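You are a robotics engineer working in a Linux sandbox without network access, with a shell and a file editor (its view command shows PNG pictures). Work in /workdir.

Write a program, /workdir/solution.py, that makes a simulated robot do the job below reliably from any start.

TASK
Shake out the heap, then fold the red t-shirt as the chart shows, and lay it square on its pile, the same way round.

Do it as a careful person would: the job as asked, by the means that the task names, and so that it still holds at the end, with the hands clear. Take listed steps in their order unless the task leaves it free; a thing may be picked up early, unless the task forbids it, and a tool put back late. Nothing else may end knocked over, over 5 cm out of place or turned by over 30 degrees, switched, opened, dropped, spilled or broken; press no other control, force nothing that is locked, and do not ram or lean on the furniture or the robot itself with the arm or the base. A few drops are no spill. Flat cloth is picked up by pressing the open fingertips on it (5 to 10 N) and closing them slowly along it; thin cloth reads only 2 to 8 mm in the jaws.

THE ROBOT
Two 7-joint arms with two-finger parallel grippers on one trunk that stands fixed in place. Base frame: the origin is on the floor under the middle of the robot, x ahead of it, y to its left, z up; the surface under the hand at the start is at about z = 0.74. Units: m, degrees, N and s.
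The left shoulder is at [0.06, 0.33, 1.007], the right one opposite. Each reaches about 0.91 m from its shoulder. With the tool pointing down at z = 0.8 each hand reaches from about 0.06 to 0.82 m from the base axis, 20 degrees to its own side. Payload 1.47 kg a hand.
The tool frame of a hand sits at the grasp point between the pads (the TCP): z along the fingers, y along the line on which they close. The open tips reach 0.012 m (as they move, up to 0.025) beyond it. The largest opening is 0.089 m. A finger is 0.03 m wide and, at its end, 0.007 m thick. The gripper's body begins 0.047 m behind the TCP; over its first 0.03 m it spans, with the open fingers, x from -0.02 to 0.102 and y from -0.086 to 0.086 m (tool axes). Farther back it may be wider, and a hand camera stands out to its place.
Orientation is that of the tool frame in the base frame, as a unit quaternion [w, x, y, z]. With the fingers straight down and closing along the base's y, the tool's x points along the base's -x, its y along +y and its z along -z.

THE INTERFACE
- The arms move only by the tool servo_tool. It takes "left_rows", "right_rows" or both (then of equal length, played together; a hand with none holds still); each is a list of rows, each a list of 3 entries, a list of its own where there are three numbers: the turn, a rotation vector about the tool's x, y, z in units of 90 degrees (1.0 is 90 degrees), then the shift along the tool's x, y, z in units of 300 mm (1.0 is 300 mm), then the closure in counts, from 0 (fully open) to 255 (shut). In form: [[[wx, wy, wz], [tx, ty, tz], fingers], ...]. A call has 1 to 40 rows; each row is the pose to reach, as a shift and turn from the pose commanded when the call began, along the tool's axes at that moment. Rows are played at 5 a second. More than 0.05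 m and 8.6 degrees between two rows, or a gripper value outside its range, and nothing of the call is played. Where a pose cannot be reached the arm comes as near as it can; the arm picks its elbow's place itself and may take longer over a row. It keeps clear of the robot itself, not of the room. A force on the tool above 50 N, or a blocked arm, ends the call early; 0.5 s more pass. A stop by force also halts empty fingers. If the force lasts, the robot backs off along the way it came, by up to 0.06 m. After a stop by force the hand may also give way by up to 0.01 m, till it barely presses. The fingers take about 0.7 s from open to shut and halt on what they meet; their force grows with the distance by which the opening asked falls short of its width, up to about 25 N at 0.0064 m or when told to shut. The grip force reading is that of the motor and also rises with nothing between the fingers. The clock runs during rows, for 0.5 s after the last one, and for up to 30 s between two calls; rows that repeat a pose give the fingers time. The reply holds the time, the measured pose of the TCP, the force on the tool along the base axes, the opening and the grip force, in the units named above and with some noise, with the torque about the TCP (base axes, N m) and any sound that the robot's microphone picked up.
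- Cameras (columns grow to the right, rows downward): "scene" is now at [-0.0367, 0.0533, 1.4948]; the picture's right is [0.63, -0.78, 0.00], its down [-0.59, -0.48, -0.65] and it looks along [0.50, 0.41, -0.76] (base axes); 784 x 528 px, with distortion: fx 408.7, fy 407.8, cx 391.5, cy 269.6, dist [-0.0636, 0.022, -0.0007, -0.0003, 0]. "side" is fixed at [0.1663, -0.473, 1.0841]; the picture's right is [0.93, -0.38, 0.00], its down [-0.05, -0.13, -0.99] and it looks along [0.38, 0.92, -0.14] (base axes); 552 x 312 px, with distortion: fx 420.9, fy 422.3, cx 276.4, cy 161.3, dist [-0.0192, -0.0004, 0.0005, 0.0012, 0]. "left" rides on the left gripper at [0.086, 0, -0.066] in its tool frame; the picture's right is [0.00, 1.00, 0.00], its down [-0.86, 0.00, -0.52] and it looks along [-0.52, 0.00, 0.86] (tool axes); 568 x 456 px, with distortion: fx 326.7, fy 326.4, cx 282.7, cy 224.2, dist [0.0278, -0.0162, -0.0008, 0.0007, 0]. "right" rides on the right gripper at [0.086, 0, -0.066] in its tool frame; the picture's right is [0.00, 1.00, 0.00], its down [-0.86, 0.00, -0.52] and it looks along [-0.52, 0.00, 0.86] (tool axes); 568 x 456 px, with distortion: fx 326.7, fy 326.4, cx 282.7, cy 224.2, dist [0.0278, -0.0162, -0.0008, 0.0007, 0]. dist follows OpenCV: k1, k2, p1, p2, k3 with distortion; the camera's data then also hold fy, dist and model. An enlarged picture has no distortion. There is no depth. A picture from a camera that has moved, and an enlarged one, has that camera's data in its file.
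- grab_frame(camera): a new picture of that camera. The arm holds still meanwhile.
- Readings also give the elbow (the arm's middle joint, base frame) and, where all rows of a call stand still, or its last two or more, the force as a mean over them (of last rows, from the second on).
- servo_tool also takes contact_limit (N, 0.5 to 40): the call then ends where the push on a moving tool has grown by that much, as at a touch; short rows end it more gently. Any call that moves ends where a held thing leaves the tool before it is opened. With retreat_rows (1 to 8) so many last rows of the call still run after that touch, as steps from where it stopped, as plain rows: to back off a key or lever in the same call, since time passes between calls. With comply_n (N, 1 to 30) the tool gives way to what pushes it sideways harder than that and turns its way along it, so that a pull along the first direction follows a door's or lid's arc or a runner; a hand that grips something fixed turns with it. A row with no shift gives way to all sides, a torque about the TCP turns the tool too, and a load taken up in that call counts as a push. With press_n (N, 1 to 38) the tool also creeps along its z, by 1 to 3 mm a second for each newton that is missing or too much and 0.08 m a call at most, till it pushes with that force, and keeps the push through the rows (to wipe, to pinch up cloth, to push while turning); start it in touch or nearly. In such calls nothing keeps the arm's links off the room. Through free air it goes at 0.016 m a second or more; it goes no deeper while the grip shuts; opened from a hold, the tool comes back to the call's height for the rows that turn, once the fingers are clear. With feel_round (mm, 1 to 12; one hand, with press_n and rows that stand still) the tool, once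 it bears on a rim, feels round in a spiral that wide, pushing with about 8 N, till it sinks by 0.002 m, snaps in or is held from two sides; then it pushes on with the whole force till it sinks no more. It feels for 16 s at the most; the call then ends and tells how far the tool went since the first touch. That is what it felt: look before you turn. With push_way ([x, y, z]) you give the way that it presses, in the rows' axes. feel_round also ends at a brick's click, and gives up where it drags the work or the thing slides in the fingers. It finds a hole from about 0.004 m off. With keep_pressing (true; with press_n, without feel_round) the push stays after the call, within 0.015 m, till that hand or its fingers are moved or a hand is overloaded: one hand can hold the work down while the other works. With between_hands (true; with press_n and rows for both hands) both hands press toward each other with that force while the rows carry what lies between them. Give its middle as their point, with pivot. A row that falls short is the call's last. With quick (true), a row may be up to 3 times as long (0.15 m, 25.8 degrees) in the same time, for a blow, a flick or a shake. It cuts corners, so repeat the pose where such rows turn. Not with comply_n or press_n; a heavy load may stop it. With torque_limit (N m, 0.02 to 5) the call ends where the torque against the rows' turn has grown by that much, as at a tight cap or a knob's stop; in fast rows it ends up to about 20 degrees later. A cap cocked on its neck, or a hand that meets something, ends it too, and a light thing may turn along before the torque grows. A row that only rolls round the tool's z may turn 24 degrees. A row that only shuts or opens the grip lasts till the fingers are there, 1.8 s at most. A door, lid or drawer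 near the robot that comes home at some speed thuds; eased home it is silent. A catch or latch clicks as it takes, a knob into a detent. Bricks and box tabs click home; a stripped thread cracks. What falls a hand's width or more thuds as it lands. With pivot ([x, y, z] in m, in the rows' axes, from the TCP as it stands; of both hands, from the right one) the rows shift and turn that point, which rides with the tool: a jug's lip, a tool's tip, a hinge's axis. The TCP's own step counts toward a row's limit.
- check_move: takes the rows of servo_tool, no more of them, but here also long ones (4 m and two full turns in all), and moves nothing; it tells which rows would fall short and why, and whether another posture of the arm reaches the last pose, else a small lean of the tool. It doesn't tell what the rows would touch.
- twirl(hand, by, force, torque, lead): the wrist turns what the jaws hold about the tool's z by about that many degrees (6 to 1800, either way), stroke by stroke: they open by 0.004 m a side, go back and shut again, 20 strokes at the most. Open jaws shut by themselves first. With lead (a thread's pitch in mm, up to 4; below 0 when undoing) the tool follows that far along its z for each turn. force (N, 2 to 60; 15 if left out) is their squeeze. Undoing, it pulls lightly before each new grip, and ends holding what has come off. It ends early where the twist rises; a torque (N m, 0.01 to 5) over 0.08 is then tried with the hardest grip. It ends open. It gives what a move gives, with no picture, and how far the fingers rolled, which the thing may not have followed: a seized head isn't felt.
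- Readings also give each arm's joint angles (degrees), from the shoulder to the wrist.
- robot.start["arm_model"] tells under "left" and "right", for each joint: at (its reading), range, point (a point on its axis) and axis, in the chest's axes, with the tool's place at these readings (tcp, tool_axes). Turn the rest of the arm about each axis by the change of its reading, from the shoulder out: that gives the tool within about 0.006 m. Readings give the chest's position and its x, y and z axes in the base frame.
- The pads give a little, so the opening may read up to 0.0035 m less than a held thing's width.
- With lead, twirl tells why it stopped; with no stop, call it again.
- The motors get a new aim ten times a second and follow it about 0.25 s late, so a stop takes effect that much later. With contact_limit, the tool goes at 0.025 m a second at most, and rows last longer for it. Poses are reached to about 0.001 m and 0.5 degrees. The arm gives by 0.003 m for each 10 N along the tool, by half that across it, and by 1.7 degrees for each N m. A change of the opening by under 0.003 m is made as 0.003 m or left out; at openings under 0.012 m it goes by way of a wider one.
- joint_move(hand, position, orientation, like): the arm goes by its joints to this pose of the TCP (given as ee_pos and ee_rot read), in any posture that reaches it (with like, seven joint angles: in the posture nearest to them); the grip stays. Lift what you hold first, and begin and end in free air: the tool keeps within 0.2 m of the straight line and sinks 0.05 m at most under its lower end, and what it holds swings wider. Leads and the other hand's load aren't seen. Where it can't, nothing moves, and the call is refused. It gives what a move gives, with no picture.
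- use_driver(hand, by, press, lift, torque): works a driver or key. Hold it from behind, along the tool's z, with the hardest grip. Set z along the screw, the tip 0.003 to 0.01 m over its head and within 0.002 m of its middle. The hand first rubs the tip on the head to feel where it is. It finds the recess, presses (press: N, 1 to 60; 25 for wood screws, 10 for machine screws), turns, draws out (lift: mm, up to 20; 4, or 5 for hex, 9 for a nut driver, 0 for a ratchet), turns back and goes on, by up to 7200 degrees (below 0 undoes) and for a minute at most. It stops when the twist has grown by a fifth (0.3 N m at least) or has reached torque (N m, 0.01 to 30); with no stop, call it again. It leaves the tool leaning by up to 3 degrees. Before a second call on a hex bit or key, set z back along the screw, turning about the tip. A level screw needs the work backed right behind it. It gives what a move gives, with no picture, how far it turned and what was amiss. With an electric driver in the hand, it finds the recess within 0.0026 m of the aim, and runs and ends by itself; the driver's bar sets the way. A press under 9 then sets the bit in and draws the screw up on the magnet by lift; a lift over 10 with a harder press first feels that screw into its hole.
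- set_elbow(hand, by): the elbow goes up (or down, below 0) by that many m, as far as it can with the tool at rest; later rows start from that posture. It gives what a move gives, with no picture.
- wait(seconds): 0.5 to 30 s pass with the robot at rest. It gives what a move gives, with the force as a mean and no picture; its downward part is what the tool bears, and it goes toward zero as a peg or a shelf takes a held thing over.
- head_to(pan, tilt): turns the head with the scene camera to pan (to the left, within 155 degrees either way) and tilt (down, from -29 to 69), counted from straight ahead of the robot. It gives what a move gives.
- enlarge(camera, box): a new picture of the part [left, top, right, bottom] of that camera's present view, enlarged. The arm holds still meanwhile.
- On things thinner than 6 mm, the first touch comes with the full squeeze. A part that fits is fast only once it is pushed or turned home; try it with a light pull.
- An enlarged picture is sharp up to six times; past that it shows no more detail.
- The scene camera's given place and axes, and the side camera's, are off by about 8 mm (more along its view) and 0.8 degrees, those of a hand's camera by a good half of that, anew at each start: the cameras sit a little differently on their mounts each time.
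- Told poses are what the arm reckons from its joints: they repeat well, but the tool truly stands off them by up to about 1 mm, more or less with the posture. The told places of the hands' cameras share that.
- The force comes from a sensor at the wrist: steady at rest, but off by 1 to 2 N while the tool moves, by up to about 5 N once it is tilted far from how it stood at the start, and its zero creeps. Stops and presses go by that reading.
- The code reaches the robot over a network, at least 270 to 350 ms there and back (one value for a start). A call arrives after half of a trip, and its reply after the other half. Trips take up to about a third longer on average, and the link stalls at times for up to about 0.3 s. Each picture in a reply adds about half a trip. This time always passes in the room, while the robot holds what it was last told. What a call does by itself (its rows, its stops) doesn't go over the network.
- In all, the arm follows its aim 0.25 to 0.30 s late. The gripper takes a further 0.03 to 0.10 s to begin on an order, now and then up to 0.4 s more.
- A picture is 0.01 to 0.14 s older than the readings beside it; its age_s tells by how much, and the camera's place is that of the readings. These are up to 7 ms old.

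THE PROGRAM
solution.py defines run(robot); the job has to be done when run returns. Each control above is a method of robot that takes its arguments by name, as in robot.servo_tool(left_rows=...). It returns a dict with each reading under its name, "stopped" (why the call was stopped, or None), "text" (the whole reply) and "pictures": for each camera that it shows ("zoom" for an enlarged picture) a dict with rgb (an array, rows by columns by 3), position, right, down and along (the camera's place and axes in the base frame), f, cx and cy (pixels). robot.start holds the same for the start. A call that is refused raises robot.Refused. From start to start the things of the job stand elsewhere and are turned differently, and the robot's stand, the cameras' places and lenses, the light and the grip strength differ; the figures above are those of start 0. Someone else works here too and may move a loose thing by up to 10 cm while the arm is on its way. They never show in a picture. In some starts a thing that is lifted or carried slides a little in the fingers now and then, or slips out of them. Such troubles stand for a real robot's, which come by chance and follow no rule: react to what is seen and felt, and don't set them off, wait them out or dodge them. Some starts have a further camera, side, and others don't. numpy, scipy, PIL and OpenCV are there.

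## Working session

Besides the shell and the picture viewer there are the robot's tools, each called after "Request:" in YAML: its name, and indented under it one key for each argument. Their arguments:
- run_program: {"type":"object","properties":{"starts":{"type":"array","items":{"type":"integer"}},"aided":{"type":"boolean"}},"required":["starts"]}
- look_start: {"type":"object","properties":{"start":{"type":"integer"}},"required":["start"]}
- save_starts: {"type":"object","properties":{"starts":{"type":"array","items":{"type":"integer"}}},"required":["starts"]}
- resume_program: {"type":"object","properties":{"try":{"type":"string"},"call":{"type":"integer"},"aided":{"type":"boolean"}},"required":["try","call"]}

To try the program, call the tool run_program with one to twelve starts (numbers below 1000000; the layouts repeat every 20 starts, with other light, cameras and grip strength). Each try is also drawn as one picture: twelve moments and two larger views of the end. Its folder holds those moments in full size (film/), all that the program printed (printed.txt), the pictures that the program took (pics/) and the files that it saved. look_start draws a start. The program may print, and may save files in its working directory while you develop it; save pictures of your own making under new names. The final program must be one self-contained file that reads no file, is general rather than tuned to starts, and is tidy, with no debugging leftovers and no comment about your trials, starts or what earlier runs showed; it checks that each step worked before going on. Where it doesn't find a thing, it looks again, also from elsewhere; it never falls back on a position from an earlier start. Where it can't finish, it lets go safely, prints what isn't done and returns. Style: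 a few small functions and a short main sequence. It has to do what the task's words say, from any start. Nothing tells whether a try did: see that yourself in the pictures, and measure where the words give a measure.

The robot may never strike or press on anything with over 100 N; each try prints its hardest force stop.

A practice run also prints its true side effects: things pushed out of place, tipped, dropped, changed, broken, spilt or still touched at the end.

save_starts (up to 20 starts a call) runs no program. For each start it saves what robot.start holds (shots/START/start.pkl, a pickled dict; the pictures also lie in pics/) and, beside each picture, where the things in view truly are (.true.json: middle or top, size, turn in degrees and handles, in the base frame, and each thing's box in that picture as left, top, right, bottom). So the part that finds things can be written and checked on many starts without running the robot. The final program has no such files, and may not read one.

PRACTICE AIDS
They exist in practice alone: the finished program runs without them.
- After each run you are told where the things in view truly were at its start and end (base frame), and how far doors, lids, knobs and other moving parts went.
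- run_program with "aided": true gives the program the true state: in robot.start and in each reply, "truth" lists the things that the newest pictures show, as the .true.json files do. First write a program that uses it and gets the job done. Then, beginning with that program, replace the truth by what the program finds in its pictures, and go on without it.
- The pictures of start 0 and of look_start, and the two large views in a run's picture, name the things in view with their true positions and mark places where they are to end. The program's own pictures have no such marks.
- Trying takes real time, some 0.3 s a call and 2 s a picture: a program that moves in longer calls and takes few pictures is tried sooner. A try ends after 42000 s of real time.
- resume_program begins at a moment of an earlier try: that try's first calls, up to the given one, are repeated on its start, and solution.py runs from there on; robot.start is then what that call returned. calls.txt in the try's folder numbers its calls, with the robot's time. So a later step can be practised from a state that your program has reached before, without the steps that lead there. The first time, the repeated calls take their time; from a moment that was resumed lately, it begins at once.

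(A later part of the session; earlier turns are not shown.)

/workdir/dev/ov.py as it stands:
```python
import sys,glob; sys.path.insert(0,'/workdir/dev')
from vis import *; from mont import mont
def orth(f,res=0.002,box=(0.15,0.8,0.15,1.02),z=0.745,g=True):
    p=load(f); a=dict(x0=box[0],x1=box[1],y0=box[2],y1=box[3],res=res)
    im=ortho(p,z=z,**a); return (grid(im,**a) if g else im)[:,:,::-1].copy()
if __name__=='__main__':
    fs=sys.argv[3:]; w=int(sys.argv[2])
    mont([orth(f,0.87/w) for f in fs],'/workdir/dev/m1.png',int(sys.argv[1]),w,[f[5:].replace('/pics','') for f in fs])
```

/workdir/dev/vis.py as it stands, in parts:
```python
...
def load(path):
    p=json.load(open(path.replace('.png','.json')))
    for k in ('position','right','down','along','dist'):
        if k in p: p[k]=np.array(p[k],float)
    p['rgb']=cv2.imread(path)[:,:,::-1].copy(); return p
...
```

```bash
cd /workdir; cat dev/jit.py | head -60; cat runs/005_start9/calls.txt; cut -c1-330 runs/005_start9/log.txt; python3 dev/ov.py 3 500 runs/005_start9/pics/005_left.png runs/005_start9/pics/018_left.png runs/005_start9/pics/031_left.png runs/005_start8/pics/018_left.png runs/005_start10/pics/018_left.png runs/005_start11/pics/018_left.png 2>&1 | tail -1; ls runs/005_start{8,10,11}/pics | grep left.png
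```

```text
"""Tiny Python-subset -> x86-64 (EVEX) compiler. Types: int, and 4-lane float (scalars are broadcast)."""
import ast, mmap, ctypes, struct, collections, numpy as np
IR=[0,1,2,6,8,9,10]; RDI=7; R11=11
class C:
    def __init__(s,src):
        f=ast.parse(src).body[0]; s.b=bytearray(); s.slot={}; s.ty={}; s.off=0; s.init=[]; s.lab=[]; s.fix=[]; s.loops=[]; s.reg={}
        s.args=[(a.arg,a.annotation.id) for a in f.args.args]
        for n,t in s.args: s.ty[n]={'float':'v','int':'i'}.get(t,t); s.al(n)
        s.cnt=collections.Counter(n.id for n in ast.walk(f) if isinstance(n,ast.Name))
        s.block(f.body)
        hot=[n for n,_ in s.cnt.most_common() if s.ty.get(n)=='v' and n not in dict(s.args)][:23]
        s.reg={n:9+i for i,n in enumerate(hot)}; s.b=bytearray(); s.lab=[]; s.fix=[]
        s.block(f.body); s.b+=b'\xc5\xf8\x77\xc3'
        for p,l in s.fix: s.b[p:p+4]=struct.pack('<i',s.lab[l]-p-4)
        s.mem=mmap.mmap(-1,len(s.b)+64,prot=7); s.mem.write(bytes(s.b))
        s.fn=ctypes.CFUNCTYPE(ctypes.c_int64,ctypes.c_void_p)(ctypes.addressof(ctypes.c_char.from_buffer(s.mem)))
        raw=np.zeros(s.off+128,np.uint8); o=(-raw.ctypes.data)%64; s.fr=raw[o:o+s.off+16]; s.fi=s.fr.view(np.int64); s.ff=s.fr.view(np.float32); s.ptr=s.fr.ctypes.data
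        for o,v in s.init: s.fr[o:o+16]=np.frombuffer(v,np.uint8)
    def bind(s,*a):
        assert len(a)==len(s.args); s.keep=a
        for (n,t),v in zip(s.args,a):
            o=s.slot[n]
            if t=='int': s.fi[o//8]=v
            elif t=='float': s.ff[o//4:o//4+4]=v
            else:
                assert v.flags.c_contiguous and v.dtype==(np.int32 if t=='I' else np.float32),n
                s.fi[o//8]=v.ctypes.data
    def run(s): return s.fn(s.ptr)
    def __call__(s,*a): s.bind(*a); return s.fn(s.ptr)
    def al(s,n):
        if n not in s.slot: s.slot[n]=s.off; s.off+=16
        return ('m',RDI,None,0,s.slot[n])
    def const(s,v):
        k=('c',v)
        if k not in s.slot: s.al(k); s.init.append((s.slot[k],v if isinstance(v,bytes) else struct.pack('<4f',*[v]*4)))
        return s.al(k)
    def modrm(s,r,m):
        if isinstance(m,int): return bytes([0xc0|(r&7)<<3|m&7])
        _,b,x,sc,d=m
        if x is None: return bytes([0x80|(r&7)<<3|b&7])+struct.pack('<i',d)
        return bytes([0x84|(r&7)<<3,sc<<6|(x&7)<<3|b&7])+struct.pack('<i',d)
    def gi(s,op,r,m,w=1):
        B,X=(m>>3,0) if isinstance(m,int) else (m[1]>>3,(m[2] or 0)>>3)
        s.b+=bytes([0x40|w<<3|(r>>3)<<2|X<<1|B])+bytes(op)+s.modrm(r,m)
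    def ev(s,op,r,v,m,mm=1,pp=0,w=0,imm=None):
        B,X=((m>>3)&1,m>>4) if isinstance(m,int) else (m[1]>>3,(m[2] or 0)>>3)
        s.b+=bytes([0x62,((r>>3&1)<<7|X<<6|B<<5|(r>>4)<<4)^0xf0|mm,w<<7|((v&15)^15)<<3|4|pp,((v>>4)^1)<<3,op])+s.modrm(r,m)
        if imm is not None: s.b.append(imm)
    def perm(s,r,m,imm): s.ev(0x04,r,0,m,3,1,imm=imm)
    def new(s): s.lab.append(None); return len(s.lab)-1
    def put(s,l): s.lab[l]=len(s.b)
    def jmp(s,l,cc=None):
        s.b+=b'\xe9' if cc is None else bytes([0x0f,0x80|cc]); s.fix.append((len(s.b),l)); s.b+=b'\0'*4
    def t(s,e):
        if isinstance(e,ast.Constant): return 'i' if isinstance(e.value,int) else 'v'
        if isinstance(e,ast.Name): return s.ty[e.id]
        if isinstance(e,ast.Subscript): return 'i' if s.ty[e.value.id]=='I' else 'v'
        if isinstance(e,ast.BinOp):
            a,b=s.t(e.left),s.t(e.right); assert a==b,ast.unparse(e); return a
        if isinstance(e,ast.UnaryOp): return s.t(e.operand)
1 3.7 s joint_move
2 8.4 s joint_move
3 9.9 s head_to
4 10.3 s grab_frame
5 13.4 s servo_tool
6 30.9 s servo_tool
7 34.1 s servo_tool
8 34.5 s grab_frame
9 37.3 s servo_tool
10 37.6 s grab_frame
11 38.4 s grab_frame
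12 42.5 s servo_tool
13 47.2 s servo_tool
14 47.6 s grab_frame
15 48.1 s grab_frame
16 51.3 s servo_tool
17 54.8 s servo_tool
18 57.8 s servo_tool
19 58.2 s grab_frame
20 60.9 s servo_tool
21 61.3 s grab_frame
22 61.9 s grab_frame
23 66.1 s servo_tool
24 71.0 s servo_tool
25 71.4 s grab_frame
layout 9
start t 9.9 real 28 | l p[0.3996, 0.5199, 1.2699] F[0.0, -0.2, -0.1] o0.0888 gf0.1 q[-5, -25, -20, 95, 1, 88, -26] | r p[0.4502, 0.0, 1.0496] F[0.4, -0.1, 0.0] o0.0888 gf0.1 q[40, -5, 1, 114, 0, 56, 0]
     truth [[0.364, 0.43, 0.741], [0.436, 0.439, 0.741], [0.492, 0.336, 0.741], [0.388, 0.511, 0.741]] neck [0.527, 0.412, 0.745] open 0.2 top 0.851 {}
down t 13.4 real 103 | l p[0.3987, 0.4983, 0.7712] F[0.4, -2.1, 9.6] o0.0514 gf2.5 q[-12, 6, -14, 148, 5, 25, -4] | r p[0.4842, 0.3482, 0.7704] F[0.9, 0.1, 1.7] o0.0503 gf0.0 q[54, 65, 6, 60, -10, 25, 5]
     truth [[0.364, 0.43, 0.741], [0.439, 0.432, 0.741], [0.49, 0.339, 0.741], [0.388, 0.512, 0.741]] neck [0.527, 0.412, 0.745] open 0.2 top 0.811 {}
  short left 0.0067 
pinched t 30.9 real 1212 | l p[0.3991, 0.4992, 0.7738] F[-1.2, -0.5, 14.0] o0.0041 gf27.8 q[-12, 6, -14, 148, 3, 26, -2] | r p[0.4827, 0.347, 0.7716] F[-0.2, 0.3, 2.9] o0.0033 gf7.8 q[54, 65, 6, 61, -10, 25, 6]
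     truth [[0.362, 0.419, 0.742], [0.438, 0.423, 0.741], [0.482, 0.345, 0.742], [0.387, 0.527, 0.741]] neck [0.527, 0.418, 0.745] open 0.22 top 0.806 {}
two t 34.1 real 1385 | l p[0.4208, 0.5972, 1.2211] F[-0.1, -5.7, -0.2] o0.0041 gf27.6 q[-13, -13, -21, 92, -1, 86, -15] | r p[0.418, 0.2009, 1.2226] F[0.3, 5.6, -0.2] o0.0033 gf8.4 q[46, 14, 12, 70, -4, 67, 2]
     truth [[0.4, 0.567, 0.938], [0.391, 0.288, 0.946], [0.418, 0.199, 1.192], [0.431, 0.625, 1.14]] neck [0.439, 0.433, 1.121] open 0.18 top 1.225 {}
two shaken t 37.3 real 1564 | l p[0.4202, 0.5983, 1.2223] F[-0.7, -4.9, -0.6] o0.0037 gf27.7 q[-13, -13, -22, 91, -1, 86, -15] | r p[0.4185, 0.2005, 1.2208] F[1.0, 4.2, -2.5] o0.0033 gf8.3 q[46, 14, 13, 69, -4, 67, 2]
     truth [[0.354, 0.568, 0.931], [0.415, 0.283, 0.943], [0.418, 0.199, 1.192], [0.433, 0.62, 1.132]] neck [0.454, 0.432, 1.12] open 0.18 top 1.224 {}
laid t 42.5 real 1716 | l p[0.2878, 0.6822, 0.7779] F[0.3, -5.5, 1.3] o0.0037 gf27.5 q[-30, 11, -26, 143, 17, 24, -36] | r p[0.2842, 0.2909, 0.7826] F[1.2, 5.5, 0.5] o0.0033 gf7.9 q[63, 46, 10, 84, -10, 45, 6]
     truth [[0.48, 0.624, 0.749], [0.496, 0.354, 0.745], [0.28, 0.279, 0.757], [0.313, 0.688, 0.741]] neck [0.366, 0.511, 0.746] open 0.52 top 0.781 {}
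look t 47.2 real 1841 | l p[0.4004, 0.5197, 1.2701] F[0.7, -0.4, -0.1] o0.0884 gf0.0 q[-13, -24, -16, 95, 4, 88, -27] | r p[0.4498, -0.0002, 1.0505] F[-0.1, 0.0, -0.2] o0.0888 gf0.0 q[39, -5, 1, 114, 0, 57, 0]
     truth [[0.48, 0.625, 0.75], [0.488, 0.358, 0.746], [0.291, 0.327, 0.741], [0.314, 0.684, 0.741]] neck [0.369, 0.524, 0.746] open 0.5 top 0.781 {}
down t 51.3 real 1874 | l p[0.464, 0.6137, 0.7663] F[-0.1, -1.0, 3.4] o0.0507 gf0.4 q[-21, 24, -14, 123, 10, 34, -7] | r p[0.4731, 0.3705, 0.7688] F[0.7, 0.8, 2.1] o0.0507 gf0.5 q[57, 67, 4, 61, -8, 17, 5]
     truth [[0.486, 0.624, 0.75], [0.488, 0.358, 0.746], [0.291, 0.327, 0.741], [0.315, 0.685, 0.741]] neck [0.369, 0.524, 0.746] open 0.51 top 0.781 {}
pinched t 54.8 real 1980 | l p[0.4645, 0.6132, 0.7686] F[-0.1, -1.8, 6.3] o0.0078 gf20.0 q[-21, 24, -14, 123, 10, 34, -7] | r p[0.4718, 0.3709, 0.7705] F[-0.4, 1.4, 3.0] o0.0044 gf20.8 q[57, 67, 4, 61, -8, 18, 5]
     truth [[0.484, 0.628, 0.751], [0.473, 0.371, 0.747], [0.294, 0.314, 0.741], [0.327, 0.687, 0.741]] neck [0.379, 0.518, 0.746] open 0.48 top 0.783 {}
two t 57.8 real 2056 | l p[0.4211, 0.4575, 1.2484] F[0.3, -5.3, -1.1] o0.007 gf19.0 q[-11, -22, -6, 96, -3, 91, 3] | r p[0.4196, 0.2007, 1.2496] F[1.2, 5.6, -1.4] o0.0044 gf20.8 q[49, 17, 9, 60, -3, 73, 1]
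     truth [[0.447, 0.467, 1.237], [0.42, 0.199, 1.226], [0.376, 0.164, 0.931], [0.404, 0.499, 0.928]] neck [0.399, 0.394, 0.879] open 0.18 top 1.254 {}
two shaken t 60.9 real 2153 | l p[0.4196, 0.4574, 1.2522] F[0.1, -4.6, 0.7] o0.007 gf18.8 q[-10, -22, -6, 96, -3, 92, 3] | r p[0.418, 0.1996, 1.254] F[0.3, 4.8, 0.0] o0.0044 gf20.8 q[49, 17, 10, 59, -4, 74, 1]
     truth [[0.448, 0.467, 1.239], [0.419, 0.198, 1.228], [0.414, 0.176, 0.914], [0.357, 0.535, 0.936]] neck [0.398, 0.399, 0.866] open 0.16 top 1.256 {}
laid t 66.1 real 2237 | l p[0.2564, 0.5902, 0.7766] F[0.5, -5.8, 1.1] o0.007 gf19.1 q[-26, -5, -29, 162, -2, 18, -18] | r p[0.2551, 0.3402, 0.7817] F[1.3, 5.4, 0.1] o0.0044 gf20.0 q[69, 54, 7, 69, -8, 52, 8]
     truth [[0.278, 0.605, 0.761], [0.253, 0.33, 0.761], [0.498, 0.278, 0.742], [0.424, 0.611, 0.741]] neck [0.58, 0.515, 0.744] open 0.68 top 0.785 {}
look t 71.0 real 2300 | l p[0.3998, 0.5199, 1.2708] F[1.1, -0.1, -0.3] o0.0888 gf0.0 q[-13, -24, -16, 95, 4, 88, -28] | r p[0.4496, -0.0002, 1.0504] F[0.4, 0.0, -0.1] o0.0884 gf0.0 q[43, -6, -3, 114, 0, 57, 0]
     truth [[0.28, 0.603, 0.771], [0.276, 0.349, 0.747], [0.495, 0.278, 0.741], [0.422, 0.611, 0.741]] neck [0.578, 0.515, 0.743] open 0.66 top 0.784 {}
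FileNotFoundError: [Errno 2] No such file or directory: 'runs/005_start8/pics/018_left.json'
000_left.png
005_left.png
017_left.png
030_left.png
000_left.png
005_left.png
017_left.png
030_left.png
000_left.png
005_left.png
017_left.png
030_left.png
```

View /workdir/runs/005_start9/film.png

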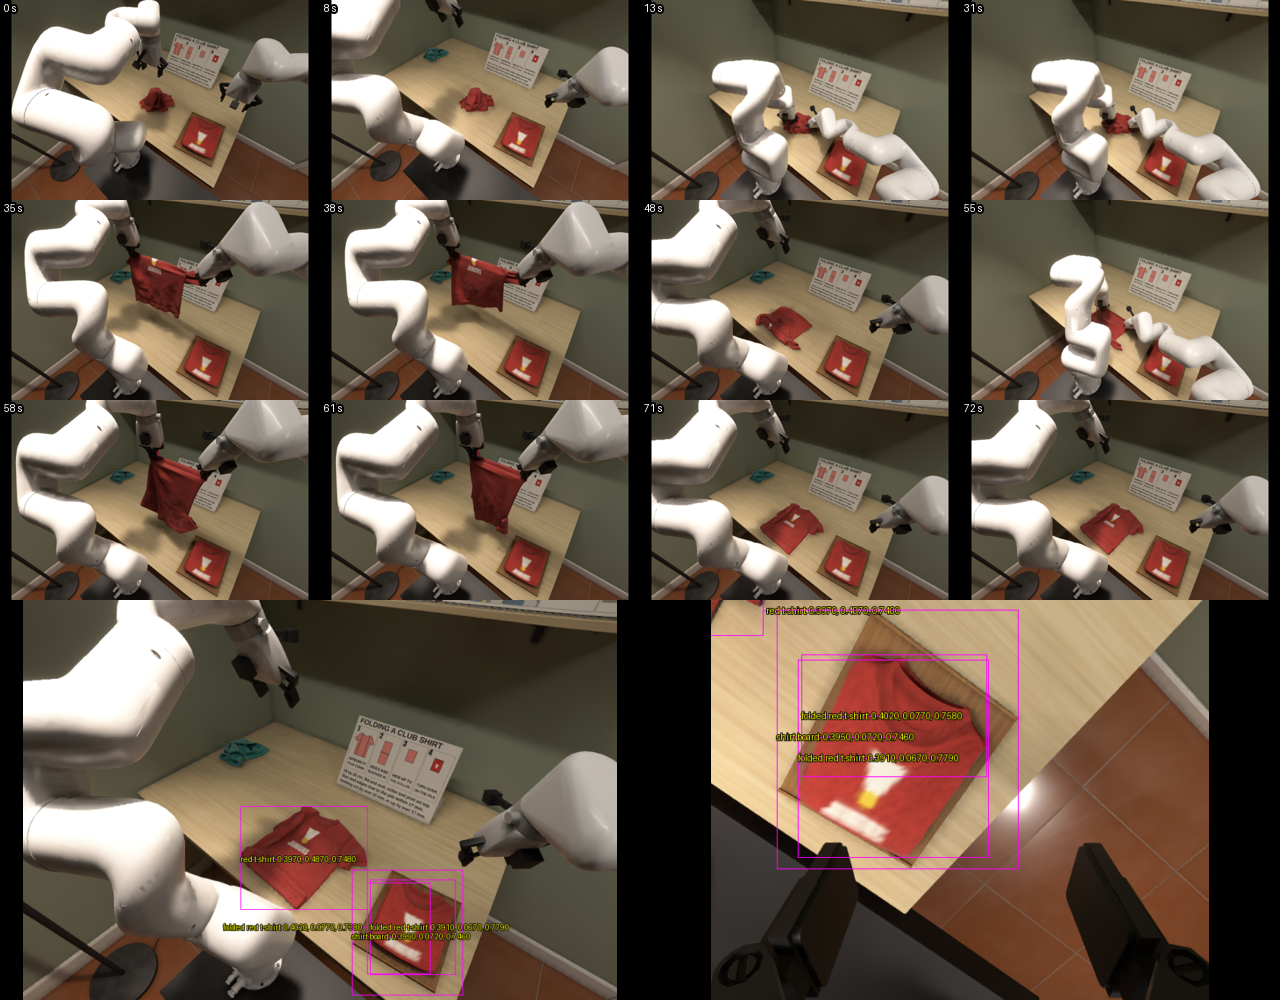

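```bash
cd /workdir; python3 dev/ov.py 3 520 runs/005_start9/pics/005_left.png runs/005_start9/pics/018_left.png runs/005_start9/pics/031_left.png runs/005_start8/pics/017_left.png runs/005_start10/pics/017_left.png runs/005_start11/pics/017_left.png runs/005_start8/pics/030_left.png runs/005_start10/pics/030_left.png runs/005_start11/pics/030_left.png 2>&1 | tail -1; cat dev/mont.py; python3 - <<'E'
import pickle
s=pickle.load(open('/workdir/shots/0/start.pkl','rb'))
print([k for k in s]); print(s['arm_model']['left']); print(s['arm_model']['right']['range'])
print({k:v for k,v in s['pictures']['left'].items() if k!='rgb'})
E
cat shots/0/pics/000_scene.true.json | head -c 2500
```

```text
import sys, cv2, numpy as np
def mont(files, out, cols=3, w=520, labels=None):
    ims=[]
    for i,f in enumerate(files):
        im=cv2.imread(f) if isinstance(f,str) else f
        h=int(im.shape[0]*w/im.shape[1]); im=cv2.resize(im,(w,h),interpolation=cv2.INTER_AREA)
        lab = labels[i] if labels else (f[-28:] if isinstance(f,str) else str(i))
        cv2.putText(im,lab,(4,14),cv2.FONT_HERSHEY_SIMPLEX,0.45,(0,0,0),3); cv2.putText(im,lab,(4,14),cv2.FONT_HERSHEY_SIMPLEX,0.45,(0,255,255),1)
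        ims.append(im)
    H=max(i.shape[0] for i in ims)
    rows=(len(ims)+cols-1)//cols
    M=np.zeros((rows*H,cols*w,3),np.uint8)
    for i,im in enumerate(ims):
        M[(i//cols)*H:(i//cols)*H+im.shape[0],(i%cols)*w:(i%cols+1)*w]=im
    cv2.imwrite(out,M)
if __name__=='__main__':
    mont(sys.argv[4:],sys.argv[1],int(sys.argv[2]),int(sys.argv[3]))
['stopped', 'text', 'time', 'left_ee_pos', 'left_ee_rot', 'left_ft_force', 'left_torque', 'left_opening', 'left_grip_force', 'left_joint angles', 'left_elbow', 'right_ee_pos', 'right_ee_rot', 'right_ft_force', 'right_torque', 'right_opening', 'right_grip_force', 'right_joint angles', 'right_elbow', 'chest position', 'chest axes', 'head pan, tilt', 'pictures', 'arm_model']
{'at': [-34.02, -25.07, 10.53, 124.47, 4.51, 80.21, 154.74], 'range': [[-175.0, 175.0], [-116.0, 118.0], [-175.0, 175.0], [-3.0, 181.0], [-175.0, 175.0], [-95.0, 178.0], [-175.0, 175.0]], 'point': [[0.06, 0.33, 0.0], [0.06, 0.33, 0.0], [-0.0429, 0.2605, 0.2654], [0.0012, 0.2788, 0.2873], [0.321, 0.4227, 0.3055], [0.321, 0.4227, 0.3055], [0.3898, 0.4551, 0.2085]], 'axis': [[0.0, 0.0, -1.0], [-0.5594, 0.8289, 0.0], [0.3512, 0.237, -0.9058], [-0.4128, 0.9075, 0.0774], [-0.8916, -0.42, 0.1692], [-0.4262, 0.9046, -0.0002], [-0.0008, -0.0002, 1.0]], 'slides': [False, False, False, False, False, False, False], 'tcp': [0.39, 0.4551, 0.0587], 'tool_axes': [[-1.0, 0.0007, -0.0009], [0.0007, 1.0, 0.0002], [0.0008, 0.0002, -1.0]]}
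[[-175.0, 175.0], [-116.0, 118.0], [-175.0, 175.0], [-3.0, 181.0], [-175.0, 175.0], [-95.0, 178.0], [-175.0, 175.0]]
{'position': array([0.3034, 0.4559, 1.1318]), 'right': array([7.e-04, 1.e+00, 8.e-04]), 'down': array([ 0.8555, -0.001 ,  0.5179]), 'along': array([ 5.179e-01,  3.000e-04, -8.555e-01]), 'f': 326.7, 'cx': 282.7, 'cy': 224.2, 'fy': 326.4, 'dist': array([ 0.0278, -0.0162, -0.0008,  0.0007,  0.    ]), 'model': 'radial', 'age_s': 0.044}
{"time_s": 0.0, "things": [{"name": "red t-shirt", "centre": [0.443, 0.434, 0.772], "corners": [[0.342, 0.485, 0.744], [0.491, 0.317, 0.748], [0.541, 0.39, 0.742], [0.372, 0.534, 0.744]], "top_z": 0.851, "own_corners": [[0.364, 0.43, 0.741], [0.436, 0.439, 0.741], [0.492, 0.336, 0.741], [0.388, 0.511, 0.741]], "lies_open": 0.2, "neck": [0.527, 0.412, 0.745], "box": [349, 236, 452, 307]}, {"name": "folded red t-shirt", "centre": [0.465, 0.06, 0.779], "size": [0.189, 0.229, 0.021], "yaw": -86.0, "tilt": 0, "foot_top_z": [0.769, 0.79], "box": [492, 302, 610, 418]}, {"name": "folded red t-shirt", "centre": [0.477, 0.066, 0.758], "size": [0.189, 0.229, 0.021], "yaw": -89.0, "tilt": 0, "foot_top_z": [0.746, 0.77], "box": [488, 306, 569, 418]}, {"name": "shirt board", "centre": [0.47, 0.065, 0.746], "size": [0.22, 0.27, 0.012], "yaw": -87.0, "tilt": 0, "foot_top_z": [0.74, 0.752], "box": [467, 289, 621, 444]}]}
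```

View /workdir/dev/m1.png

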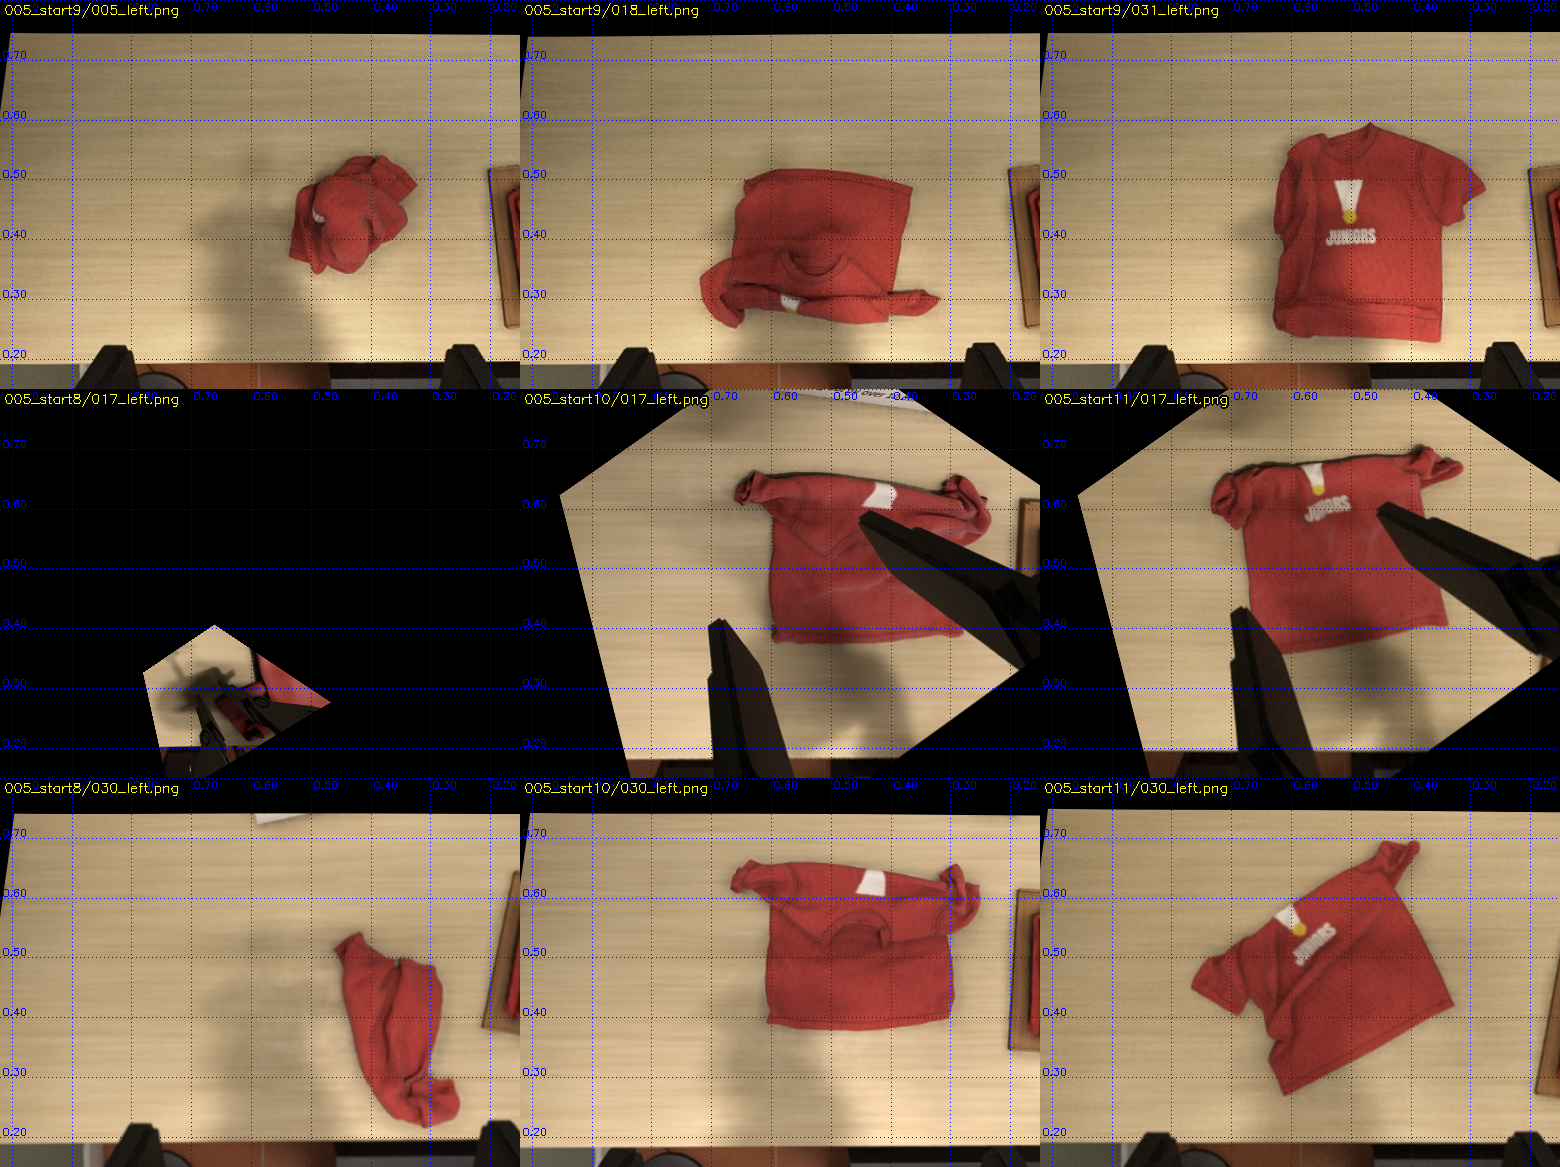

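```bash
cd /workdir; python3 - <<'E'
import json,numpy as np,pickle
for i in range(20):
    t=json.load(open(f'shots/{i}/pics/000_scene.true.json'))['things']
    b=[x for x in t if x['name']=='shirt board']; f=[x for x in t if x['name'].startswith('folded')]
    if not b: print(i,'none',[x['name'] for x in t]); continue
    b=b[0]; a=np.radians(b['yaw']); R=np.array([[np.cos(a),-np.sin(a)],[np.sin(a),np.cos(a)]])
    c=np.array([[-1,1],[-1,-1]])*[0.11,0.135]@R.T+b['centre'][:2]
    s=pickle.load(open(f'shots/{i}/start.pkl','rb'))
    print(i,b['centre'][:2],b['yaw'],c.round(3).tolist(),f[0]['centre'][:2],f[0]['yaw'],'side' in s['pictures'],s['chest position'])
E
grep -h "short\|stopped" runs/005_start{8,10,11}/log.txt | cut -c1-250; python3 dev/mont.py dev/m1.png 3 520 runs/005_start9/pics/0{11,13,24,26}_scene.png runs/005_start10/pics/0{10,12}_scene.png
```

```text
0 [0.47, 0.065] -87.0 [[0.599, 0.182], [0.329, 0.168]] [0.465, 0.06] -86.0 True [-0.0001, 0.0001, 1.0071]
1 [0.396, 0.06] -75.0 [[0.498, 0.201], [0.237, 0.131]] [0.392, 0.055] -74.0 True [0.0002, -0.0002, 1.0068]
2 [0.462, 0.079] -88.0 [[0.593, 0.194], [0.323, 0.184]] [0.457, 0.074] -86.0 True [0.0, -0.0002, 1.007]
3 [0.358, 0.035] -90.0 [[0.493, 0.145], [0.223, 0.145]] [0.352, 0.03] -89.0 True [0.0002, -0.0001, 1.0072]
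4 [0.471, 0.057] -93.0 [[0.612, 0.16], [0.342, 0.174]] [0.466, 0.052] -91.0 True [-0.0002, -0.0001, 1.0071]
5 [0.46, 0.044] -95.0 [[0.604, 0.142], [0.335, 0.165]] [0.455, 0.039] -94.0 True [0.0001, -0.0001, 1.0071]
6 [0.41, 0.08] -107.0 [[0.571, 0.146], [0.313, 0.225]] [0.403, 0.077] -106.0 True [0.0, 0.0, 1.0069]
7 [0.458, 0.078] -65.0 [[0.534, 0.235], [0.289, 0.121]] [0.456, 0.071] -63.0 True [-0.0, 0.0001, 1.0069]
8 [0.488, 0.081] -102.0 [[0.643, 0.161], [0.379, 0.217]] [0.482, 0.077] -101.0 True [0.0003, -0.0001, 1.0069]
9 [0.395, 0.072] -84.0 [[0.518, 0.196], [0.249, 0.167]] [0.391, 0.067] -83.0 True [0.0, 0.0001, 1.0069]
10 [0.48, 0.081] -94.0 [[0.622, 0.181], [0.353, 0.2]] [0.474, 0.076] -92.0 True [0.0001, -0.0002, 1.0069]
11 [0.386, 0.062] -101.0 [[0.54, 0.144], [0.274, 0.196]] [0.381, 0.058] -99.0 True [-0.0002, 0.0002, 1.0071]
12 [0.4, 0.069] -93.0 [[0.541, 0.172], [0.271, 0.186]] [0.395, 0.065] -92.0 True [-0.0, -0.0, 1.0071]
13 [0.468, 0.089] -82.0 [[0.586, 0.217], [0.319, 0.179]] [0.464, 0.084] -80.0 True [0.0001, -0.0, 1.0072]
14 [0.424, 0.044] -88.0 [[0.555, 0.159], [0.285, 0.149]] [0.419, 0.039] -87.0 True [-0.0001, 0.0, 1.007]
15 [0.501, 0.076] -91.0 [[0.638, 0.184], [0.368, 0.188]] [0.495, 0.071] -90.0 True [-0.0001, -0.0002, 1.0069]
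16 [0.363, 0.064] -101.0 [[0.517, 0.146], [0.251, 0.198]] [0.357, 0.061] -100.0 True [-0.0, 0.0, 1.0071]
17 [0.473, 0.076] -93.0 [[0.614, 0.179], [0.344, 0.193]] [0.468, 0.071] -92.0 True [0.0001, 0.0, 1.0069]
18 [0.43, 0.074] -78.0 [[0.539, 0.21], [0.275, 0.154]] [0.426, 0.069] -77.0 True [0.0001, 0.0001, 1.0071]
19 [0.487, 0.06] -87.0 [[0.616, 0.177], [0.346, 0.163]] [0.482, 0.055] -86.0 True [-0.0001, -0.0001, 1.007]
  short left 0.0079 
  short right 0.0076 
  short left 0.0083 
  short right 0.0064 
  short left 0.0096 
  short right 0.0112 
  short left 0.5302 
  short right 0.431 
  stopped: stopped in row 2 (left hand): the force on the tool passed its limit at 134 N (the readings are from after the stop); the commanded pose is now the measured one
  short left 0.0092 
  short right 0.0089 
  short left 0.0082 
  short right 0.0075 
  short left 0.01 
  short left 0.3953 
  stopped: stopped in row 5 (left hand): the force on the tool passed its limit at 181 N (the readings are from after the stop); the commanded pose is now the measured one
  short left 0.0061 
  short right 0.0064 
  short left 0.3932 
  stopped: stopped in row 6 (left hand): the force on the tool passed its limit at 121 N (the readings are from after the stop); the commanded pose is now the measured one
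  stopped: stopped in row 5 (right hand): the force on the tool passed its limit at 82 N (the readings are from after the stop); the commanded pose is now the measured one
```

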